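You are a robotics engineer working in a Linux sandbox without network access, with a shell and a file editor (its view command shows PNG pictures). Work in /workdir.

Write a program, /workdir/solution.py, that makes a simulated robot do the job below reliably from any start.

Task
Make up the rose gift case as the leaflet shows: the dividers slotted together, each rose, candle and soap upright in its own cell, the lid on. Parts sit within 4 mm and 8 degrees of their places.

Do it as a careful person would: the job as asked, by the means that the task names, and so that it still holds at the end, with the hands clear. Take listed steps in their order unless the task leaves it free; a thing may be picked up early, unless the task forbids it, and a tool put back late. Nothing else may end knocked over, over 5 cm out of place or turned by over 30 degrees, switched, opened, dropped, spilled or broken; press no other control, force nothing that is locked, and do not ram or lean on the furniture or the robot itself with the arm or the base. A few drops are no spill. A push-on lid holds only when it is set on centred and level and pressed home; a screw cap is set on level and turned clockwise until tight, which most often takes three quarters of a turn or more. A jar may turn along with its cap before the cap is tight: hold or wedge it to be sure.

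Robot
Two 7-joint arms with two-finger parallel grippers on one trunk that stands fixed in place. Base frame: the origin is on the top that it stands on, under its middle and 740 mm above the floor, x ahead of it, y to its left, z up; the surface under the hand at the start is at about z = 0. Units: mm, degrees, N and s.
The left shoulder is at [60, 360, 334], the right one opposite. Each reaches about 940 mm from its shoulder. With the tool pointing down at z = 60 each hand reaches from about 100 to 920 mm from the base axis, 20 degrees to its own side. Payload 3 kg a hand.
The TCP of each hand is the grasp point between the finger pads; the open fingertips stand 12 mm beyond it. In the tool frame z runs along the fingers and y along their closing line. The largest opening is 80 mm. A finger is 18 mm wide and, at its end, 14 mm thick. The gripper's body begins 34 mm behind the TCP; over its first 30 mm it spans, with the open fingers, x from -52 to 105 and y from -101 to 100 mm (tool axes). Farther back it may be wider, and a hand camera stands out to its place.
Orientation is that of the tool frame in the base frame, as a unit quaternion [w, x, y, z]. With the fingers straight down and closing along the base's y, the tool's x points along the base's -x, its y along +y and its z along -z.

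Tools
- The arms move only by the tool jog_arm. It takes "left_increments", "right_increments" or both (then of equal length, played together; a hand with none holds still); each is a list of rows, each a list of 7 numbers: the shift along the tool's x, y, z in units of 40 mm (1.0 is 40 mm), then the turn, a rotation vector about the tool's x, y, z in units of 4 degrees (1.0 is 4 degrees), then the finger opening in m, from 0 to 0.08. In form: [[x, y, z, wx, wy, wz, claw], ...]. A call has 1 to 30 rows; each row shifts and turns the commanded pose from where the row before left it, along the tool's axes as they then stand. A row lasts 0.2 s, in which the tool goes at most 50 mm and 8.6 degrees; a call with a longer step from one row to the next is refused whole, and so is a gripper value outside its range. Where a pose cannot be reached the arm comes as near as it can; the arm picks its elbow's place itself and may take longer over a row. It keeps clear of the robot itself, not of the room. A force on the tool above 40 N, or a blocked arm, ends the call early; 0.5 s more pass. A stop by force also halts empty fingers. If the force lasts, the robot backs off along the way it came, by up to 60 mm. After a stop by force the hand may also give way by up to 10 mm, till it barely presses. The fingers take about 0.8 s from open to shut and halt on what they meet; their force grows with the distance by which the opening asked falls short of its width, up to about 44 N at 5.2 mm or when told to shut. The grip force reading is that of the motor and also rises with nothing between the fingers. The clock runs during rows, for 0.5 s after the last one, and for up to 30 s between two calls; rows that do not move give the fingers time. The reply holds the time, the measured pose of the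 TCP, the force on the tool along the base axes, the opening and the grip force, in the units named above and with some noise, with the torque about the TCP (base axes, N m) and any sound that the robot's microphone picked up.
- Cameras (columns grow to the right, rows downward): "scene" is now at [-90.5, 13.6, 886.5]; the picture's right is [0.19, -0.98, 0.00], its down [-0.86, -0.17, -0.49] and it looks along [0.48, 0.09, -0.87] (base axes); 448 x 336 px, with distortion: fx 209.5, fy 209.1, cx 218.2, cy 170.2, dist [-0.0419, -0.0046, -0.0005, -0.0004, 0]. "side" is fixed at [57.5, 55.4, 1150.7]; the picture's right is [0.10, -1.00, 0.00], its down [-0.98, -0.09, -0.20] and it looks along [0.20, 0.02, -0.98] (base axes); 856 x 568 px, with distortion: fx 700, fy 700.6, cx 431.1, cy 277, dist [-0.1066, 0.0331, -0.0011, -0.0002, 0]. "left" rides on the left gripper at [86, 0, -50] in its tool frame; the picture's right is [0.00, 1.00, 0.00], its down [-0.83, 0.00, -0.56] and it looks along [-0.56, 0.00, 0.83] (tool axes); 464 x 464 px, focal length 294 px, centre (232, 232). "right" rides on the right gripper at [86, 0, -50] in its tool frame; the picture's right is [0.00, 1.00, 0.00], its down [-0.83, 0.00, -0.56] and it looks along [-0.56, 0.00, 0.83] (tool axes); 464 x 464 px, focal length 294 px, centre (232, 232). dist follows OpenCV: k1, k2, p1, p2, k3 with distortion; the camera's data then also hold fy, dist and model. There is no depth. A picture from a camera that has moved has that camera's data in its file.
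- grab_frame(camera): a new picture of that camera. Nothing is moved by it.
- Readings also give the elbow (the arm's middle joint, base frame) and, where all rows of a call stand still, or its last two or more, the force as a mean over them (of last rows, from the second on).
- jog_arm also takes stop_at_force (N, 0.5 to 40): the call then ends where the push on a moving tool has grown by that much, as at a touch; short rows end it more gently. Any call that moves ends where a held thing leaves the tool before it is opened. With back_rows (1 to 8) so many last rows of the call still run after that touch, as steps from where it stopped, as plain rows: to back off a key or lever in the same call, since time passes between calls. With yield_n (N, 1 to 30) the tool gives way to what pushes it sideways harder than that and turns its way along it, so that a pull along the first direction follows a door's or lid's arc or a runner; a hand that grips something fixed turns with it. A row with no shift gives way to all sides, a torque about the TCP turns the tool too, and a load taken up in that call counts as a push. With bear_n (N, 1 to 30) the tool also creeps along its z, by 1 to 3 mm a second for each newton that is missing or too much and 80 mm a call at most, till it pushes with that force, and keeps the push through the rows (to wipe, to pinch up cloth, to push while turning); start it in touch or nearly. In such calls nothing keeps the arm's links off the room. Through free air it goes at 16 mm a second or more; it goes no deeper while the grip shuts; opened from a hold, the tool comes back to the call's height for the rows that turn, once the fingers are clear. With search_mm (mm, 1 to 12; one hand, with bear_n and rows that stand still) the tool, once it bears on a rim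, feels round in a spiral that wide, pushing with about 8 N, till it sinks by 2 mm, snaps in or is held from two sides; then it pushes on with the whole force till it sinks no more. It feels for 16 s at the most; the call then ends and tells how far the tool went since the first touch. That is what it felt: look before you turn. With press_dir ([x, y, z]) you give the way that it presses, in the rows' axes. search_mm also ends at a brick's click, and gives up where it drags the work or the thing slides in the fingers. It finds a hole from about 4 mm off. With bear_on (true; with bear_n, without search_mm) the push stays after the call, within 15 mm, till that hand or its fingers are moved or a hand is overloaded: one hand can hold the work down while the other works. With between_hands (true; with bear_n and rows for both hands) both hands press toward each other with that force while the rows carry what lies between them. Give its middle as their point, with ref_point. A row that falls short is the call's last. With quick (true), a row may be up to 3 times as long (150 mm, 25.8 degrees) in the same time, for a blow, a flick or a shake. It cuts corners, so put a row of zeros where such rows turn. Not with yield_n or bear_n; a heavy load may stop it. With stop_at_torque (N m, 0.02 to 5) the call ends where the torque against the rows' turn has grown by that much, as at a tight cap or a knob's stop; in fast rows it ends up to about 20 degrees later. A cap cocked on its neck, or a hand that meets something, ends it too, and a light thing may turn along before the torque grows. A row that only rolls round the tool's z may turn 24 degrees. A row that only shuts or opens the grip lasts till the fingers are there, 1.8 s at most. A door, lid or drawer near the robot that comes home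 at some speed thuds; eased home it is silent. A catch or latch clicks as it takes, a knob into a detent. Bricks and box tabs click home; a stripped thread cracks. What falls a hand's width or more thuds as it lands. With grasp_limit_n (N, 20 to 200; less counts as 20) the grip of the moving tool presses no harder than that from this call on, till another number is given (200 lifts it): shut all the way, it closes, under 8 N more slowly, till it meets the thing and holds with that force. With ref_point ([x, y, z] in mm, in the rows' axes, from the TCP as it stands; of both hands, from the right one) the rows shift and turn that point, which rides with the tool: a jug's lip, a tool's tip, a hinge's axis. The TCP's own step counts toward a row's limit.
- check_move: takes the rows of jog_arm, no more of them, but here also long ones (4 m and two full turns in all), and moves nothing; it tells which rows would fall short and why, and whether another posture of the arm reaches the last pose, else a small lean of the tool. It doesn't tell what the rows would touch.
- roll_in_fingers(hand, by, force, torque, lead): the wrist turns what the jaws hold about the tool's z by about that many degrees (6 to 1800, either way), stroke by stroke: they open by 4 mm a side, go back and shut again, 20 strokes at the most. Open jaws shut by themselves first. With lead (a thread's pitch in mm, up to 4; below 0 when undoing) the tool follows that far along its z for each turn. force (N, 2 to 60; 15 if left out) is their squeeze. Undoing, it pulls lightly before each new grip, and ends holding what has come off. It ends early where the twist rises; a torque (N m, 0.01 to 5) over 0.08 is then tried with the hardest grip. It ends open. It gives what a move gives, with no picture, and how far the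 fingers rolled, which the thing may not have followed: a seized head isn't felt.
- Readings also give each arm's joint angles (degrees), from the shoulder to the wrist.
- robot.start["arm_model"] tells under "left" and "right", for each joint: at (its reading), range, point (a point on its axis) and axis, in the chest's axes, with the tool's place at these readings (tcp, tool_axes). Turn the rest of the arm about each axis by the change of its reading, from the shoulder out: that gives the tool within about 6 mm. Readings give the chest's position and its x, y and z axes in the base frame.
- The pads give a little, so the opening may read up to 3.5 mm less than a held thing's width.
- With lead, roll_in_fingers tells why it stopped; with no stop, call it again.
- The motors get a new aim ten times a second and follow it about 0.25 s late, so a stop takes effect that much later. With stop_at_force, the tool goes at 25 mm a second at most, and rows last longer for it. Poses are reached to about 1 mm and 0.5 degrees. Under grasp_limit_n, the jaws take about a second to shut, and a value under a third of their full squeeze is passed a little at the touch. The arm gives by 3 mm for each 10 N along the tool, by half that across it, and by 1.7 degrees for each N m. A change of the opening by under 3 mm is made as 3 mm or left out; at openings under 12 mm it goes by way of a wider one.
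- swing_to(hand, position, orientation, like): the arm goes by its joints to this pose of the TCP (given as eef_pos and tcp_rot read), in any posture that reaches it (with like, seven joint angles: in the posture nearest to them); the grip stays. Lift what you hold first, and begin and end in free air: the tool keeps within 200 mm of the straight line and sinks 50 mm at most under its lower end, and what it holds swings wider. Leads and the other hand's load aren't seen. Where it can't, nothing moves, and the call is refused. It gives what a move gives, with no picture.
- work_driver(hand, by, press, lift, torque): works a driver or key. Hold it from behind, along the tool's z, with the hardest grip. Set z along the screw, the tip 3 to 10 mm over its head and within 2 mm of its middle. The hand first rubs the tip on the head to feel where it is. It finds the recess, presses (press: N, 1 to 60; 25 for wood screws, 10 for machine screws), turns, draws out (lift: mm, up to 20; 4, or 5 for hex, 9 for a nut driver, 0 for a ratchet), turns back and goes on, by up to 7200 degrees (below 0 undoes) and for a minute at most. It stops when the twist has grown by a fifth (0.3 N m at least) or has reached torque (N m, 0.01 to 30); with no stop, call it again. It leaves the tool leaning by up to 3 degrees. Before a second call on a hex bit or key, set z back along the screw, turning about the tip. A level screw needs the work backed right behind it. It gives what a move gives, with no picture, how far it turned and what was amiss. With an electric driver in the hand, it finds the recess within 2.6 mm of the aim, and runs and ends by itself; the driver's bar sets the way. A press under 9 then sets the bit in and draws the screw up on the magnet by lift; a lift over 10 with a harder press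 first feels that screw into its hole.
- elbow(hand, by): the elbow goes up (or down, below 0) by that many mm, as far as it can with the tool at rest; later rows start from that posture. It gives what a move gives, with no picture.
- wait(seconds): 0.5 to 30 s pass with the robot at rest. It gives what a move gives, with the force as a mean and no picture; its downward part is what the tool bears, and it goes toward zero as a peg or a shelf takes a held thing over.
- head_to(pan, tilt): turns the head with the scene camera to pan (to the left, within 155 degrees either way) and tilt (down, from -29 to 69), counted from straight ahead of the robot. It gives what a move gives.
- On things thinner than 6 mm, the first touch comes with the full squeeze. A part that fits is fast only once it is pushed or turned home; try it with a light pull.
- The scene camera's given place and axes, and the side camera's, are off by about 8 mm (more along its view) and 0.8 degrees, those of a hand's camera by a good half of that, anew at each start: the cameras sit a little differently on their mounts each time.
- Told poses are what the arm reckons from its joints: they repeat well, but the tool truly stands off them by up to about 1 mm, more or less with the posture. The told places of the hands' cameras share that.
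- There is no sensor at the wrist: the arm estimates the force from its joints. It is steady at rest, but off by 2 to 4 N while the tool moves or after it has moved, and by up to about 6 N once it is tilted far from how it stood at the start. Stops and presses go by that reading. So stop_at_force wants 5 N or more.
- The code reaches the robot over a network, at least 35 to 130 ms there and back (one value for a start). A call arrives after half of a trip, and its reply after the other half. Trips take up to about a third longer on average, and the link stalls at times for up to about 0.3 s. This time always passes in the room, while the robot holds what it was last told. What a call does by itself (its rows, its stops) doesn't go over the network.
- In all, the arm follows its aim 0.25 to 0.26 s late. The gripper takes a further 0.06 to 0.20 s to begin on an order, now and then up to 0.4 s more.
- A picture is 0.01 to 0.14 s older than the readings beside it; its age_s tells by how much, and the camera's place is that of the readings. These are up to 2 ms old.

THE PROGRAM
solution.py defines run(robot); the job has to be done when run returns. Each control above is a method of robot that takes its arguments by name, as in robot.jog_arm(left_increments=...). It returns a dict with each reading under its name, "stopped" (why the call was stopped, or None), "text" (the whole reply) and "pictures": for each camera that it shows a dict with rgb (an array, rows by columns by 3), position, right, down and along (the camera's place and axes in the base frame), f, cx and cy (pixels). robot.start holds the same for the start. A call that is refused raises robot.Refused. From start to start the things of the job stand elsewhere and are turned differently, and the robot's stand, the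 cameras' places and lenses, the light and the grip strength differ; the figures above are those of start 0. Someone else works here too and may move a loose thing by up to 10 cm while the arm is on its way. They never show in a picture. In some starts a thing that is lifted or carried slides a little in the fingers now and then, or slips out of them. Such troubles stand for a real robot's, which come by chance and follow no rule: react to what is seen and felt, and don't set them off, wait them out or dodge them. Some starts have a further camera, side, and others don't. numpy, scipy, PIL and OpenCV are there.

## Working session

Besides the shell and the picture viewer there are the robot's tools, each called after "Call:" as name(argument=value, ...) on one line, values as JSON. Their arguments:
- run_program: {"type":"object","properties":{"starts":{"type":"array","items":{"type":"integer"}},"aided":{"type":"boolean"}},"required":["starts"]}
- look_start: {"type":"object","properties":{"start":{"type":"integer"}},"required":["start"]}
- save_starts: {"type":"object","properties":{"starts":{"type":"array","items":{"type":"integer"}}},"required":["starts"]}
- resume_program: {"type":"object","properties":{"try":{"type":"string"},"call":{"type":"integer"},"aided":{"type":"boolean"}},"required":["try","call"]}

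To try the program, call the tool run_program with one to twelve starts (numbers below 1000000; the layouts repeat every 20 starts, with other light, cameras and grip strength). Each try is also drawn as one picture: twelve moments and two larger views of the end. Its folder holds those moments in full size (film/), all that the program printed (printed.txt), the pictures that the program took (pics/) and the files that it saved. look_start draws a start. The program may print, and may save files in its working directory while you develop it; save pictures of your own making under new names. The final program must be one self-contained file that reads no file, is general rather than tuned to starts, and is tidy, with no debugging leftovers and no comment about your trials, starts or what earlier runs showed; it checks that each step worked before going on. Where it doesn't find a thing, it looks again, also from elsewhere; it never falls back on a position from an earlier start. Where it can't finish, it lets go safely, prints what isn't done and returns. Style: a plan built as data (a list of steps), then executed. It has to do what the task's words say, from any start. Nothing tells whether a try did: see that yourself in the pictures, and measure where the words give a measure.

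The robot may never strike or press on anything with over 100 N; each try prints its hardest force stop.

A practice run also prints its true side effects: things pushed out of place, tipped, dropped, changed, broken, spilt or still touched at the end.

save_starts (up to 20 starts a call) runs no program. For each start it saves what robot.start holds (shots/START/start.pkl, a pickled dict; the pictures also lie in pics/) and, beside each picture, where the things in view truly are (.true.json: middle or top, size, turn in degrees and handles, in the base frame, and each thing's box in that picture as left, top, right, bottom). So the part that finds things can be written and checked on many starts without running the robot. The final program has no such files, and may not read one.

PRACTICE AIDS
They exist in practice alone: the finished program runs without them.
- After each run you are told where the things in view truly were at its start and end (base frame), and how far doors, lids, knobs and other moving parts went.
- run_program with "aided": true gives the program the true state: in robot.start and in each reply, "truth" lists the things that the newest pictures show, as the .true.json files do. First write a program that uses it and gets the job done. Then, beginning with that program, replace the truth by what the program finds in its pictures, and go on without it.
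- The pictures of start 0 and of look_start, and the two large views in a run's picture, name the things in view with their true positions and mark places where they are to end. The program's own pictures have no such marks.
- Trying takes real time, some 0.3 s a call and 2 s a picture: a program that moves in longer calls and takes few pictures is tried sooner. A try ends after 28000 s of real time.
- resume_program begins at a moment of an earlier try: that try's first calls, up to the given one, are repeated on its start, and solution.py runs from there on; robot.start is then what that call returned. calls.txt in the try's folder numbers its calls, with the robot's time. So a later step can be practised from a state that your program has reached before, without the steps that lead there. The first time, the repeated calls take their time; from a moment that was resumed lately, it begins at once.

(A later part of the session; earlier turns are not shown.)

```bash
cd /workdir && ls && cat build.sh && wc -l src/* && cat src/a_geom.py src/b_motion.py
```

```text
build.sh
dev.py
dev_case.py
e1.py
e2.py
e3.py
e4.py
e5.py
e6.py
e7.py
ed.py
feas.py
final.py
kin_test.py
lg.sh
lib0.py
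mont.py
par.sh
pics
runs
sets.py
sh.py
shots
show.py
solution.py
src
src_012
start0
t1.py
t10.py
t11.py
t12.py
t13.py
t14.py
t2.py
t3.py
t4.py
t5.py
t6.py
t7.py
t8.py
t9.py
t_dbg.py
t_exh.py
t_plan.py
t_plan2.py
t_sur.py
truth.py
v
cd /workdir; cat src/a_geom.py src/b_motion.py src/c_parts.py src/d_vision.py src/e_scene.py src/f_job.py > final.py; cat final.py src/z_dev.py > solution.py; python3 -c "import ast;ast.parse(open('solution.py').read())"
   265 src/a_geom.py
   388 src/b_motion.py
    73 src/c_parts.py
    74 src/collect.py
   533 src/d_vision.py
   287 src/e_scene.py
   454 src/f_job.py
    27 src/probe.py
    53 src/z_dev.py
  2154 total
"""Makes up the rose gift case with two arms, seeing through the cameras on their hands.

Lengths are in mm. Angles are in degrees unless a name or a comment says otherwise.
A pose is a 4 x 4 matrix in the base frame.
"""
from dataclasses import dataclass, replace
from itertools import product, repeat

import cv2
import numpy as np
from scipy.spatial import cKDTree
from scipy.spatial.transform import Rotation

UP = np.array([0.0, 0.0, 1.0])
CAMERA = np.array([86.0, 0.0, -50.0])  # in the tool's frame


class Trouble(Exception):
    """A step did not work out; it may be tried again after a new look."""


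# ---------------------------------------------------------------- geometry

def turn(axis, degrees):
    """Rotation matrices about a coordinate axis (0, 1 or 2), for one angle or an array of them."""
    angle = np.radians(degrees)
    i, j = (axis + 1) % 3, (axis + 2) % 3
    rot = np.zeros(np.shape(angle) + (3, 3))
    rot[..., axis, axis] = 1
    rot[..., i, i] = rot[..., j, j] = np.cos(angle)
    rot[..., j, i] = np.sin(angle)
    rot[..., i, j] = -np.sin(angle)
    return rot


def pose(position=(0, 0, 0), rot=np.eye(3)):
    result = np.eye(4)
    result[:3, :3], result[:3, 3] = rot, position
    return result


def small_pose(six):
    """A pose from a shift and a rotation vector in degrees."""
    return pose(six[:3], cv2.Rodrigues(np.radians(np.asarray(six[3:6], float)))[0])


def inverse(frame):
    return pose(-frame[:3, :3].T @ frame[:3, 3], frame[:3, :3].T)


def carry(frame, points):
    """Points given in a frame, as seen from outside it."""
    return np.asarray(points, float) @ frame[:3, :3].T + frame[:3, 3]


def shifted(frame, by):
    return pose(frame[:3, 3] + by, frame[:3, :3])


def rotation_vector(rot):
    return Rotation.from_matrix(rot).as_rotvec(degrees=True)


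def difference(a, b):
    """The distance and the angle between two poses."""
    return norm(a[:3, 3] - b[:3, 3]), norm(rotation_vector(a[:3, :3].T @ b[:3, :3]))


def between(a, b, share):
    rot = small_pose([0, 0, 0, *share * rotation_vector(a[:3, :3].T @ b[:3, :3])])[:3, :3]
    return pose(a[:3, 3] + share * (b[:3, 3] - a[:3, 3]), a[:3, :3] @ rot)


def norm(vectors):
    return np.sqrt(np.sum(np.square(vectors), axis=-1))


def unit(vectors):
    return vectors / np.maximum(norm(vectors), 1e-9)[..., None]


def bearing(vector):
    return np.degrees(np.arctan2(vector[1], vector[0]))


def yaw_of(frame):
    return bearing(frame[:3, 0])


def tilt_of(frame):
    return np.degrees(np.arccos(np.clip(frame[2, 2], -1, 1)))


def wrap(degrees, period=360):
    return (degrees + period / 2) % period - period / 2


def pointing_down(yaw, pitch=0.0):
    """The tool pointing down, its camera facing `yaw`; a pitch above 0 raises the camera's side."""
    return turn(2, yaw) @ np.diag([-1.0, 1.0, -1.0]) @ turn(1, pitch)


def facing(eye, target, yaw):
    """The tool's pose with its camera at `eye`, turned toward `yaw`, and `target` in sight clear of the fingers."""
    sight = unit(np.subtract(target, eye))
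    across = turn(2, yaw)[:, 1]
    across = unit(across - (across @ sight) * sight)
    rot = np.c_[np.cross(across, sight), across, sight] @ turn(1, 24)
    return pose(eye - rot @ CAMERA, rot)


def line_points(start, end, spacing):
    return np.linspace(start, end, int(np.ceil(norm(np.subtract(end, start)) / spacing)) + 1)


def corners(half, z=0.0):
    """The corners of a level rectangle, counter-clockwise."""
    return np.array([(half[0] * i, half[1] * j, z) for i, j in ((1, -1), (1, 1), (-1, 1), (-1, -1))], float)


def ring_points(half, z, spacing):
    ends = corners(half, z)
    return np.vstack([line_points(ends[k - 1], ends[k], spacing)[1:] for k in range(4)])


def sheet_points(half, z, spacing):
    xs, ys = (line_points([-h], [h], spacing)[:, 0] for h in half)
    return np.array([(x, y, z) for x in xs for y in ys])


def as_balls(points, radius=0.0):
    points = np.atleast_2d(points)
    return np.c_[points, np.broadcast_to(radius, len(points))]


def box_gaps(boxes, points):
    """The distance of each point from the nearest of some boxes, given by their opposite corners."""
    excess = np.abs(points[..., None, :] - boxes.mean(1)) - (boxes[:, 1] - boxes[:, 0]) / 2
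    return (norm(np.maximum(excess, 0)) + np.minimum(excess.max(-1), 0)).min(-1)


def boxes_around(points, size=60.0):
    """Boxes of at most about that size that together hold some points."""
    cells = np.unique((points - points.min(0)) // size, axis=0, return_inverse=True)[1].ravel()
    return np.array([(points[cells == k].min(0), points[cells == k].max(0)) for k in range(cells.max() + 1)])


def box_corners(boxes):
    picks = np.array(list(product((0, 1), repeat=3)))
    return np.asarray(boxes)[:, picks, np.arange(3)].reshape(-1, 3)


# ---------------------------------------------------------------- the shape of the robot

LINKS = [(0, 0, 0), (0, 0, -90), (0, 316, 90), (82.5, 0, 90), (-82.5, 384, -90), (0, 0, 90), (88, 0, 90)]
WRIST_TO_TCP = 207.0
LINK_BALLS = [  # link (0 is the foot, seen from the shoulder), middle in that link, radius
    (0, 0, 0, -314, 72), (0, 0, 0, -260, 63), (0, 0, 0, -205, 57), (0, -75, 0, -285, 75),
    (1, 0, -75, 0, 58), (1, 0, -30, 0, 60), (1, 0, -35, -65, 60), (1, 0, -10, -120, 58), (1, 0, 0, -165, 56),
    (2, 0, 0, 30, 60), (2, 0, 0, 75, 58), (2, 0, -65, 35, 60), (2, 0, -120, 10, 58), (2, 0, -170, 0, 56),
    (3, 0, 0, -100, 57), (3, 25, 20, -55, 55), (3, 82, 62, 0, 53), (3, 82, 20, 0, 53),
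    (4, 0, 0, 20, 53), (4, 0, 0, 62, 53), (4, -45, 45, 25, 55), (4, -82, 95, 0, 57),
    (5, 0, 0, -225, 56), (5, 0, 35, -180, 48), (5, 0, 70, -130, 38), (5, 0, 85, -75, 40),
    (5, 0, 82, 0, 50), (5, 0, 35, 0, 48),
    (6, 0, 0, 10, 48), (6, 45, 10, 0, 48), (6, 88, 38, 0, 46), (6, 88, -10, 0, 46),
    (7, 0, 0, 75, 46),
]
BALL_LINK = np.array([ball[0] for ball in LINK_BALLS])
BALL_MIDDLE = np.array([ball[1:4] for ball in LINK_BALLS], float)
BALL_RADIUS = np.array([ball[4] for ball in LINK_BALLS], float)
HAND_BOXES = np.array([  # body, camera and back plate, by opposite corners in the tool frame
    ((-24, -98, -50), (24, 98, -34)), ((-30, -102, -60), (30, 102, -42)), ((-33, -103, -135), (33, 103, -60)),
    ((33, -20, -105), (115, 20, -52)), ((-52, -25, -90), (-33, 25, -46))], float)
FINGERTIP = 12.0
MAST = as_balls(line_points((0, 0, 0), (-90, 0, 900), 60), 70)
COLUMNS = np.vstack([as_balls(line_points((60, y, 70), (60, y, 330), 45), 98) for y in (-360, 360)])  # barred to hands


def finger_boxes(opening):
    half = opening / 2
    one = np.array([((-9, half, -8), (9, half + 14, FINGERTIP)), ((-11, half + 3, -20), (11, half + 19, -8)),
                    ((-11, half + 8, -34), (11, half + 26, -20))], float)
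    return np.vstack([one, np.sort(one * [1, -1, 1], axis=1)])


class Chain:
    """The kinematics of one arm. A posture is its seven joint readings."""

    def __init__(self, model, chest):
        self.sign = np.sign(model['axis'][0][2])
        self.shoulder = np.add(chest, model['point'][0])
        self.low, self.high = np.array(model['range'], float).T

    def frames(self, postures):
        """Axes and origins of the foot, the seven links and the tool."""
        s = self.sign
        angles = np.atleast_2d(postures) * [s, 1, s, -1, s, -1, s] + [0, 0, 0, 0, 0, 180, 180]
        rots = [np.tile(np.eye(3), (len(angles), 1, 1))]
        origins = [np.tile(self.shoulder, (len(angles), 1))]
        for (across, along, twist), angle in zip(LINKS, angles.T):
            origins.append(origins[-1] + rots[-1] @ (turn(0, twist) @ [across, 0, along]))
            rots.append(rots[-1] @ turn(0, twist) @ turn(2, angle))
        origins.append(origins[-1] + WRIST_TO_TCP * rots[-1][:, :, 2])
        return np.stack(rots + rots[-1:], 1), np.stack(origins, 1)

    def tool(self, posture):
        rots, origins = self.frames(posture)
        return pose(origins[0, -1], rots[0, -1])

    def balls(self, rots, origins):
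        return origins[:, BALL_LINK] + np.einsum('nbij,bj->nbi', rots[:, BALL_LINK], BALL_MIDDLE)

    def room_in_joints(self, postures):
        return np.minimum(postures - self.low, self.high - postures).min(-1)

    def postures(self, tool, step=5.0):
        """All postures that reach a pose, with the last joint taken in steps."""
        s = self.sign
        last = np.arange(self.low[6] + 3, self.high[6] - 2, step)
        rot6 = tool[:3, :3] @ turn(2, -s * last - 180) @ turn(0, -90)
        wrist = tool[:3, 3] - WRIST_TO_TCP * tool[:3, 2] - LINKS[6][0] * rot6[:, :, 0]
        back6 = np.einsum('nji,nj->ni', rot6, self.shoulder - wrist)
        bend, upper, fore = LINKS[3][0], LINKS[2][1], LINKS[4][1]
        a, b = np.hypot(bend, upper), np.hypot(bend, fore)
        cosine = (a * a + b * b - norm(back6) ** 2) / (2 * a * b)
        q4 = np.degrees(np.arccos(np.clip(cosine, -1, 1)) - np.pi
                        - np.arctan2(bend, upper) - np.arctan2(bend, fore))
        back4 = turn(2, -q4) @ np.array([-bend, -upper, 0]) - [-bend, fore, 0]
        sine = back6[:, 2] / back4[:, 0]
        valid = (np.abs(cosine) < 1) & (np.abs(sine) < 1)
        first = np.degrees(np.arcsin(np.clip(sine, -1, 1)))
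        found = []
        for q5, side in product((first, 180 - first), (1, -1)):
            q6 = np.degrees(np.arctan2(back4[:, 1], back4[:, 0] * np.cos(np.radians(q5)))
                            - np.arctan2(back6[:, 1], back6[:, 0]))
            forearm = turn(0, 90) @ turn(2, q4) @ turn(0, -90) @ turn(2, q5) @ turn(0, 90) @ turn(2, q6)
            rot3 = rot6 @ forearm.transpose(0, 2, 1)
            q1 = np.degrees(np.arctan2(side * rot3[:, 1, 2], side * rot3[:, 0, 2]))
            q2 = np.degrees(side * np.arccos(np.clip(rot3[:, 2, 2], -1, 1)))
            q3 = np.degrees(np.arctan2(side * rot3[:, 2, 1], -side * rot3[:, 2, 0]))
            found.append(np.stack([s * q1, q2, s * q3, -q4, s * wrap(q5), wrap(110 - q6) + 70, last], 1)[valid])
        found = np.vstack(found)
        return found[self.room_in_joints(found) > 2]

    def follow(self, posture, tools):
        """The postures along a list of nearby poses, each by the least change; None if one is out of reach."""
        signs = np.array([self.sign, 1, self.sign, -1, self.sign, -1, self.sign])
        posture, result = np.array(posture, float), []
        for tool in tools:
            for _ in range(8):
                rots, origins = (each[0] for each in self.frames(posture))
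                error = np.r_[(tool[:3, 3] - origins[-1]) / 300,
                              cv2.Rodrigues(tool[:3, :3] @ rots[-1].T)[0].ravel()]
                if norm(error) < 2e-3:
                    break
                axes = rots[1:8, :, 2] * signs[:, None]
                jacobian = np.c_[np.cross(axes, origins[-1] - origins[1:8]) / 300, axes].T
                room = np.minimum(posture - self.low, self.high - posture)
                weighted = jacobian * np.clip(room / 15, 0.02, 1)
                change = weighted.T @ np.linalg.solve(weighted @ jacobian.T + 1e-4 * np.eye(6), error)
                posture = np.clip(posture + np.degrees(change), self.low + 1, self.high - 1)
            else:
                return None
            result.append(posture)
        return np.array(result)


# ---------------------------------------------------------------- moving an arm

ROW_SECONDS, ROW_SHIFT, ROW_TURN, ROWS_A_CALL = 0.2, 40.0, 4.0, 30
NO_POINTS, NO_BALLS, NO_BOXES = np.zeros((0, 3)), np.zeros((0, 4)), np.zeros((0, 2, 3))


class Stopped(Trouble):
    """The robot ended a move early."""


class Touched(Stopped):
    """The robot ended a move at a force."""


class Lost(Stopped):
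    """What the hand held has slipped out of it."""


@dataclass
class Option:
    """One way to do something: poses to pass in straight moves, and how good that is."""
    score: float
    way: list
    thing: object = None  # what is picked up there,
    hold: np.ndarray = None  # the tool's pose in that thing's frame,
    spin: float = 0.0  # and by how much the thing is turned on its place
    posture: np.ndarray = None


def best_first(options):
    return sorted(options, key=lambda option: -option.score)


class Clutter:
    """What an arm has to keep clear of: some points, and the sides of the box that it has to stay in."""

    def __init__(self, points, room):
        self.points, self.room = points, room
        self.tree = cKDTree(points)

    def gaps_to_room(self, points):
        return np.minimum(points - self.room[0], self.room[1] - points).min(-1)

    def gap_to_boxes(self, tool, boxes, enough=30.0):
        ends = carry(tool, box_corners(boxes))
        near = self.points[((self.points > ends.min(0) - enough) & (self.points < ends.max(0) + enough)).all(1)]
        return box_gaps(boxes, carry(inverse(tool), near)).min(initial=min(enough, self.gaps_to_room(ends).min()))

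    def let_through(self, options, opening, gap):
        """Those options that leave the hand a gap, the best first; more room counts in their favour."""
        boxes, passed = np.vstack([HAND_BOXES, finger_boxes(opening)]), []
        for option in options:
            room = min(self.gap_to_boxes(tool, boxes) for tool in option.way)
            if room >= gap:
                passed.append(replace(option, score=option.score + 2 * min(room, 10)))
        return best_first(passed)

    def gaps_to_balls(self, middles, radii):
        gaps = np.minimum(self.gaps_to_room(middles), self.tree.query(middles, distance_upper_bound=130)[0])
        return (gaps - radii).min(-1)


class Arm:
    """One arm with its hand: what it last read, where it is told to be, and how it gets elsewhere."""

    def __init__(self, robot, name):
        self.robot, self.name = robot, name
        self.chain = Chain(robot.start['arm_model'][name], robot.start['chest position'])
        self.side = np.sign(self.chain.shoulder[1])
        self.neighbour = NO_BALLS  # the other arm, where it rests
        self.load = NO_BOXES
        self.lens, self.cast = np.zeros(6), np.zeros(2)
        self.random = np.random.default_rng(0)
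        self.read(robot.start)
        self.aim, self.opening = self.tool, min(self.width, 80.0)

    def read(self, reply):
< truncated lines 406-419 >
...          raise kind(f'the {self.name} arm {why}')

    def look(self):
        """A picture from the hand's camera, once the arm has come to rest."""
        self.read(self.robot.wait(seconds=0.5))
        return View(self.robot.grab_frame(camera=self.name)['pictures'][self.name], self)

    def boxes(self, opening=None):
        return np.vstack([HAND_BOXES, finger_boxes(self.width if opening is None else opening), self.load])

    def body(self):
        """The whole arm as balls, for the other one to keep clear of."""
        links = as_balls(self.chain.balls(*self.chain.frames(self.posture))[0], BALL_RADIUS)
        hand = [(0, -65, -75), (0, 0, -75), (0, 65, -75), (75, 0, -75), (0, -30, -20), (0, 30, -20)]
        return np.vstack([links, as_balls(carry(self.tool, hand), 55)])

    # ---- clearance

    def own_gaps(self, postures, clutter):
        """For each posture, the least gap of the links from anything and of the hand from the robot."""
        rots, origins = self.chain.frames(postures)
        middles = self.chain.balls(rots, origins)
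        inner, outer, moving = BALL_LINK <= 2, BALL_LINK >= 5, BALL_LINK >= 2
        gaps = (norm(middles[:, inner, None] - middles[:, None, outer])
                - BALL_RADIUS[inner, None] - BALL_RADIUS[outer]).min((1, 2))
        foreign = np.vstack([self.neighbour, MAST])
        gaps = np.minimum(gaps, (norm(middles[:, moving, None] - foreign[:, :3])
                                 - BALL_RADIUS[moving, None] - foreign[:, 3]).min((1, 2)) - 10)
        gaps = np.minimum(gaps, clutter.gaps_to_balls(middles[:, moving], BALL_RADIUS[moving]) - 5)
        foreign = np.vstack([foreign, COLUMNS])
        around = np.concatenate([middles[:, inner], np.tile(foreign[:, :3], (len(middles), 1, 1))], 1)
        local = np.einsum('nbi,nij->nbj', around - origins[:, -1:], rots[:, -1])
        hand = box_gaps(np.vstack([HAND_BOXES[1:], finger_boxes(80)[[0, 3]], self.load]), local)
        gaps = np.minimum(gaps, (hand - np.r_[BALL_RADIUS[inner], foreign[:, 3]]).min(1))
        forearm = np.einsum('nbi,nij->nbj', middles[:, BALL_LINK == 5] - origins[:, -1:], rots[:, -1])
        return np.minimum(gaps, (box_gaps(HAND_BOXES[2:4], forearm) - BALL_RADIUS[BALL_LINK == 5]).min(1) + 15)

    def ease(self, postures, clutter):
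        """How comfortable each posture is, by its gaps and by the room left in the joints; under 0 is unfit."""
        gaps, room = self.own_gaps(postures, clutter), self.chain.room_in_joints(postures)
        return np.minimum(np.minimum(gaps, 45), 3 * (room - 2))

    def is_clear(self, postures, clutter, margin):
        """Whether a way keeps a margin; near its ends it need not be wider than it is there."""
        own = self.own_gaps(postures, clutter)
        if own.min() < min(10, own[0] - 2, own[-1] - 2):
            return False
        rots, origins = self.chain.frames(postures)
        boxes = self.boxes()
        gaps = np.array([clutter.gap_to_boxes(pose(origin, rot), boxes)
                         for origin, rot in zip(origins[:, -1], rots[:, -1])])
        return gaps.min() >= min(margin, gaps[0] - 2, gaps[-1] - 2)

    # ---- straight moves

    def rows(self, goals, speed, turn_speed=38.0):
        """Rows of jog_arm from the present aim through some poses, slowing down at the last."""
        rows, at = [], self.aim
        for goal in goals:
            distance, angle = difference(at, goal)
            count = int(np.ceil(max(distance / speed, angle / turn_speed) / ROW_SECONDS + 1e-6))
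            shares = list(np.arange(1, count + 1) / count)
            if goal is goals[-1] and max(distance / 10, angle / 3) > count:
                shares.insert(-1, 1 - 0.2 / count)
            origin = at
            for share in shares:
                to = between(origin, goal, share)
                step = inverse(at) @ to
                rows.append([*step[:3, 3] / ROW_SHIFT, *rotation_vector(step[:3, :3]) / ROW_TURN,
                             self.opening / 1000])
                at = to
        return [[float(value) for value in row] for row in rows]

    def jog(self, rows, **options):
        for first in range(0, len(rows), ROWS_A_CALL):
            reply = self.robot.jog_arm(**{self.name + '_increments': rows[first:first + ROWS_A_CALL]}, **options)
            self.take_in(reply)

    def move(self, *goals, speed=120.0, **options):
        """Takes the tool through some poses in straight lines."""
        self.jog(self.rows(goals, speed), **options)
        distance, angle = difference(self.tool, goals[-1])
        self.aim = goals[-1]
        if distance > 6 or angle > 3:
            self.aim = self.tool
            raise Trouble(f'the {self.name} arm fell short by {distance:.0f} mm and {angle:.0f} degrees')

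    def settle(self, goal, within=0.45):
        """Corrects the aim until the tool stands at a pose as exactly as it will."""
        for _ in range(3):
            distance, angle = difference(self.tool, goal)
            if distance < within and angle < within / 2:
                break
            self.move(goal @ inverse(self.tool) @ self.aim, speed=40.0)

    def feel(self, by, force, speed=20.0):
        """Shifts the tool until it touches something; returns how much of the way was left."""
        goal = shifted(self.tool, by)
        try:
            self.move(shifted(self.aim, by), speed=speed, stop_at_force=force)
        except Touched:
            return (goal[:3, 3] - self.tool[:3, 3]) @ unit(by)
        return 0.0

    def can_move(self, *goals):
        rows = self.rows(goals, speed=2000.0, turn_speed=400.0)
        reply = self.robot.check_move(**{self.name + '_increments': rows})
        return 'fall short' not in reply['text']

    def grip(self, opening, **options):
        self.opening = float(np.clip(opening, 0, 80))
        self.jog([[0.0] * 6 + [self.opening / 1000]] * 2, **options)

    def trace(self, posture, goals):
        """The postures that straight moves through some poses would pass, or None."""
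        tools, at = [], self.chain.tool(posture)
        for goal in goals:
            distance, angle = difference(at, goal)
            count = int(max(distance / 25, angle / 8)) + 1
            tools += [between(at, goal, (k + 1) / count) for k in range(count)]
            at = goal
        return self.chain.follow(posture, tools)

    # ---- swings

    def joint_line(self, start, end):
        return np.linspace(start, end, int(np.abs(end - start).max() / 4) + 2)

    def route(self, goal, clutter, margin):
        """Postures to pass on the way to a posture, or None."""
        start = self.posture

        def clear(*stops):
            line = np.vstack([self.joint_line(a, b) for a, b in zip(stops, stops[1:])])
            return self.is_clear(line, clutter, margin)

        if clear(start, goal):
            return [goal]
        lifted = []
        for posture in (start, goal):
            way = self.trace(posture, [shifted(self.chain.tool(posture), 90 * UP)])
            lifted.append(posture if way is None else way[-1])
        if clear(start, *lifted, goal):
            return lifted + [goal]
        for spread in np.repeat([10, 20, 35, 50], 25):
            via = (lifted[0] + lifted[1]) / 2 + self.random.normal(0, spread, 7)
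            via = np.clip(via, self.chain.low + 10, self.chain.high - 10)
            if self.own_gaps(via, clutter)[0] > 25 and self.chain.tool(via)[2, 3] > 120:
                for stops in ([via], [lifted[0], via, lifted[1]]):
                    if clear(start, *stops, goal):
                        return stops + [goal]
        return None

    def swing(self, stops):
        """Goes through some postures, in pieces short enough to leave the robot no other way to choose.

        Returns whether the robot took them all."""
        for stop in stops:
            line = self.joint_line(self.posture, stop)
            points = self.chain.frames(line)[1][:, -1]
            first = 0
            while first < len(line) - 1 and np.abs(line[-1] - line[first]).max() > 1:
                last = first + 1
                while last < len(line) - 1 and last - first < 40 and self.is_direct(points[first:last + 2]):
                    last += 1
                if not self.swing_once(line[last]):
                    return False
                first = last
        return True

    @staticmethod
    def is_direct(points):
        chord = np.linspace(points[0], points[-1], len(points))
        return norm(points - chord).max() < 130 and points[:, 2].min() > chord[:, 2].min() - 25

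    def swing_once(self, posture):
        goal = self.chain.tool(posture)
        x, y, z, w = Rotation.from_matrix(goal[:3, :3]).as_quat()
        try:
            reply = self.robot.swing_to(hand=self.name, position=goal[:3, 3].tolist(), like=posture.tolist(),
                                        orientation=[float(w), float(x), float(y), float(z)])
        except self.robot.Refused:
            return False
        self.take_in(reply)
        self.aim = self.tool
        return True

    # ---- getting somewhere

    def stances(self, way, clutter):
        """Postures at the first of some poses from which straight moves get through the rest.

        Returns pairs of a score and a posture, the best first."""
        postures = self.chain.postures(way[-1])
        if not len(postures):
            return []
        ease = self.ease(postures, clutter)
        change = np.abs(postures - self.posture) @ [1, 1, 1, 1, 1, 1, 0.4]
        scores = np.where(ease > 0, ease - 0.03 * change - 0.04 * np.abs(postures[:, [2, 4]]).sum(1), -np.inf)
        found, tried = [], []
        for k in np.argsort(-scores):
            if len(tried) == 4 or not np.isfinite(scores[k]):
                break
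            if any(np.abs(postures[k] - other).max() < 25 for other in tried):
                continue
            tried.append(postures[k])
            back = self.trace(postures[k], way[::-1])
            least = -1 if back is None else self.ease(back, clutter).min()
            if least > 0:
                found.append((scores[k] + min(least - ease[k], 0) - max(20 - least, 0), back[-1]))
        return sorted(found, key=lambda pair: -pair[0])

    def glides(self, posture, way, clutter, margin):
        """Clear routes in straight moves from a posture to a way and through it: their ease and their stops."""
        here, goal = self.chain.tool(posture), way[0]
        heights = max(here[2, 3], goal[2, 3]) + np.array([0, 30, 70])
        leads = [[]] + [[shifted(end, (z - end[2, 3]) * UP) for end in (here, goal)] for z in heights]
        leads.append([self.clear_of_shoulder(between(here, goal, 0.5), heights[1])])
        present = self.ease(posture[None], clutter)[0]
        for lead in leads:
            there = self.trace(posture, lead + [goal])
            rest = None if there is None else self.trace(there[-1], way)
            if rest is not None and self.is_clear(np.vstack([posture, there]), clutter, margin):
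                on_the_way, at_the_end = self.ease(there, clutter).min(), self.ease(rest, clutter).min()
                yield at_the_end if on_the_way > present - 3 else min(on_the_way, at_the_end), lead

    def clear_of_shoulder(self, tool, z):
        """A pose moved to a height, and outward to where the arm is not folded."""
        outward = (tool[:3, 3] - self.chain.shoulder) * (1, 1, 0)
        return shifted(tool, unit(outward) * max(380 - norm(outward), 0) + (z - tool[2, 3]) * UP)

    def glide(self, way, clutter, margin, least):
        """Goes to the first pose of a way in straight moves, if that leaves the arm fit for the rest."""
        for ease, lead in self.glides(self.posture, way, clutter, margin):
            if ease >= least and self.can_move(*lead, *way):
                self.move(*lead, way[0], speed=130 if len(self.load) else 200)
                return True
        return False

    def reach(self, way, clutter, margin=15.0):
        """Goes to the first of some poses, in a posture from which the rest can follow in straight moves.

        Returns whether it found a way there."""
        for unfold in (True, False):
            distance, angle = difference(self.aim, way[0])
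            if len(self.load) or distance < 250 and angle < 50:
                if self.glide(way, clutter, margin, least=5 if len(self.load) else 18):
                    return True
            for _, posture in self.stances(way, clutter):
                stops = self.route(posture, clutter, margin)
                if stops and self.swing(stops) and (len(way) == 1 or self.can_move(*way)):
                    return True
            if self.glide(way, clutter, margin, least=1):
                return True
            if not (unfold and self.glide([self.clear_of_shoulder(self.aim, self.aim[2, 3] + 60)], clutter, 5, -10)):
                return False

    def reach_any(self, options, clutter):
        """Goes to the start of the first option that it finds a way to, and returns that option."""
        for option in options:
            if self.reach(option.way, clutter):
                return option
        raise Trouble(f'the {self.name} arm finds no way')

    def swerve(self, tool):
        """By how much a pose has the camera face away from straight out."""
        return wrap(bearing(-tool[:3, 0]) - bearing(tool[:3, 3] - self.chain.shoulder))

    def rank(self, options, clutter, count=5):
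        """The first few of some options that the arm can follow, scored anew, with the postures to begin in."""
        ranked = []
        for option in options:
            stances = self.stances(option.way, clutter)
            if stances:
                ranked.append(replace(option, score=option.score + stances[0][0], posture=stances[0][1]))
            if len(ranked) == count:
                break
        return best_first(ranked)

    def rank_onward(self, posture, options, clutter, count=4):
        """As `rank`, but favouring what straight moves from a posture lead to."""
        ranked = []
        for option in self.rank(options, clutter, count):
            ease = next(self.glides(posture, option.way, clutter, 10), (-1,))[0]
            ranked.append(replace(option, score=option.score + (ease if ease > 5 else -40)))
        return best_first(ranked)

    def go_look(self, eye, target, clutter, swerve):
        """A picture of a place from some point, with the hand turned about `swerve` from straight out; or None."""
        ahead = bearing(np.subtract(target, self.chain.shoulder)) + swerve
        options = [Option(-0.2 * abs(off) - 0.05 * abs(wrap(ahead + off - bearing(-self.tool[:3, 0]))),
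                          [facing(eye, target, ahead + off)]) for off in range(-180, 180, 30)]
        for option in self.rank(clutter.let_through(options, self.width, 18), clutter, count=3):
            if self.reach(option.way, clutter):
                return self.look()
        return None
```

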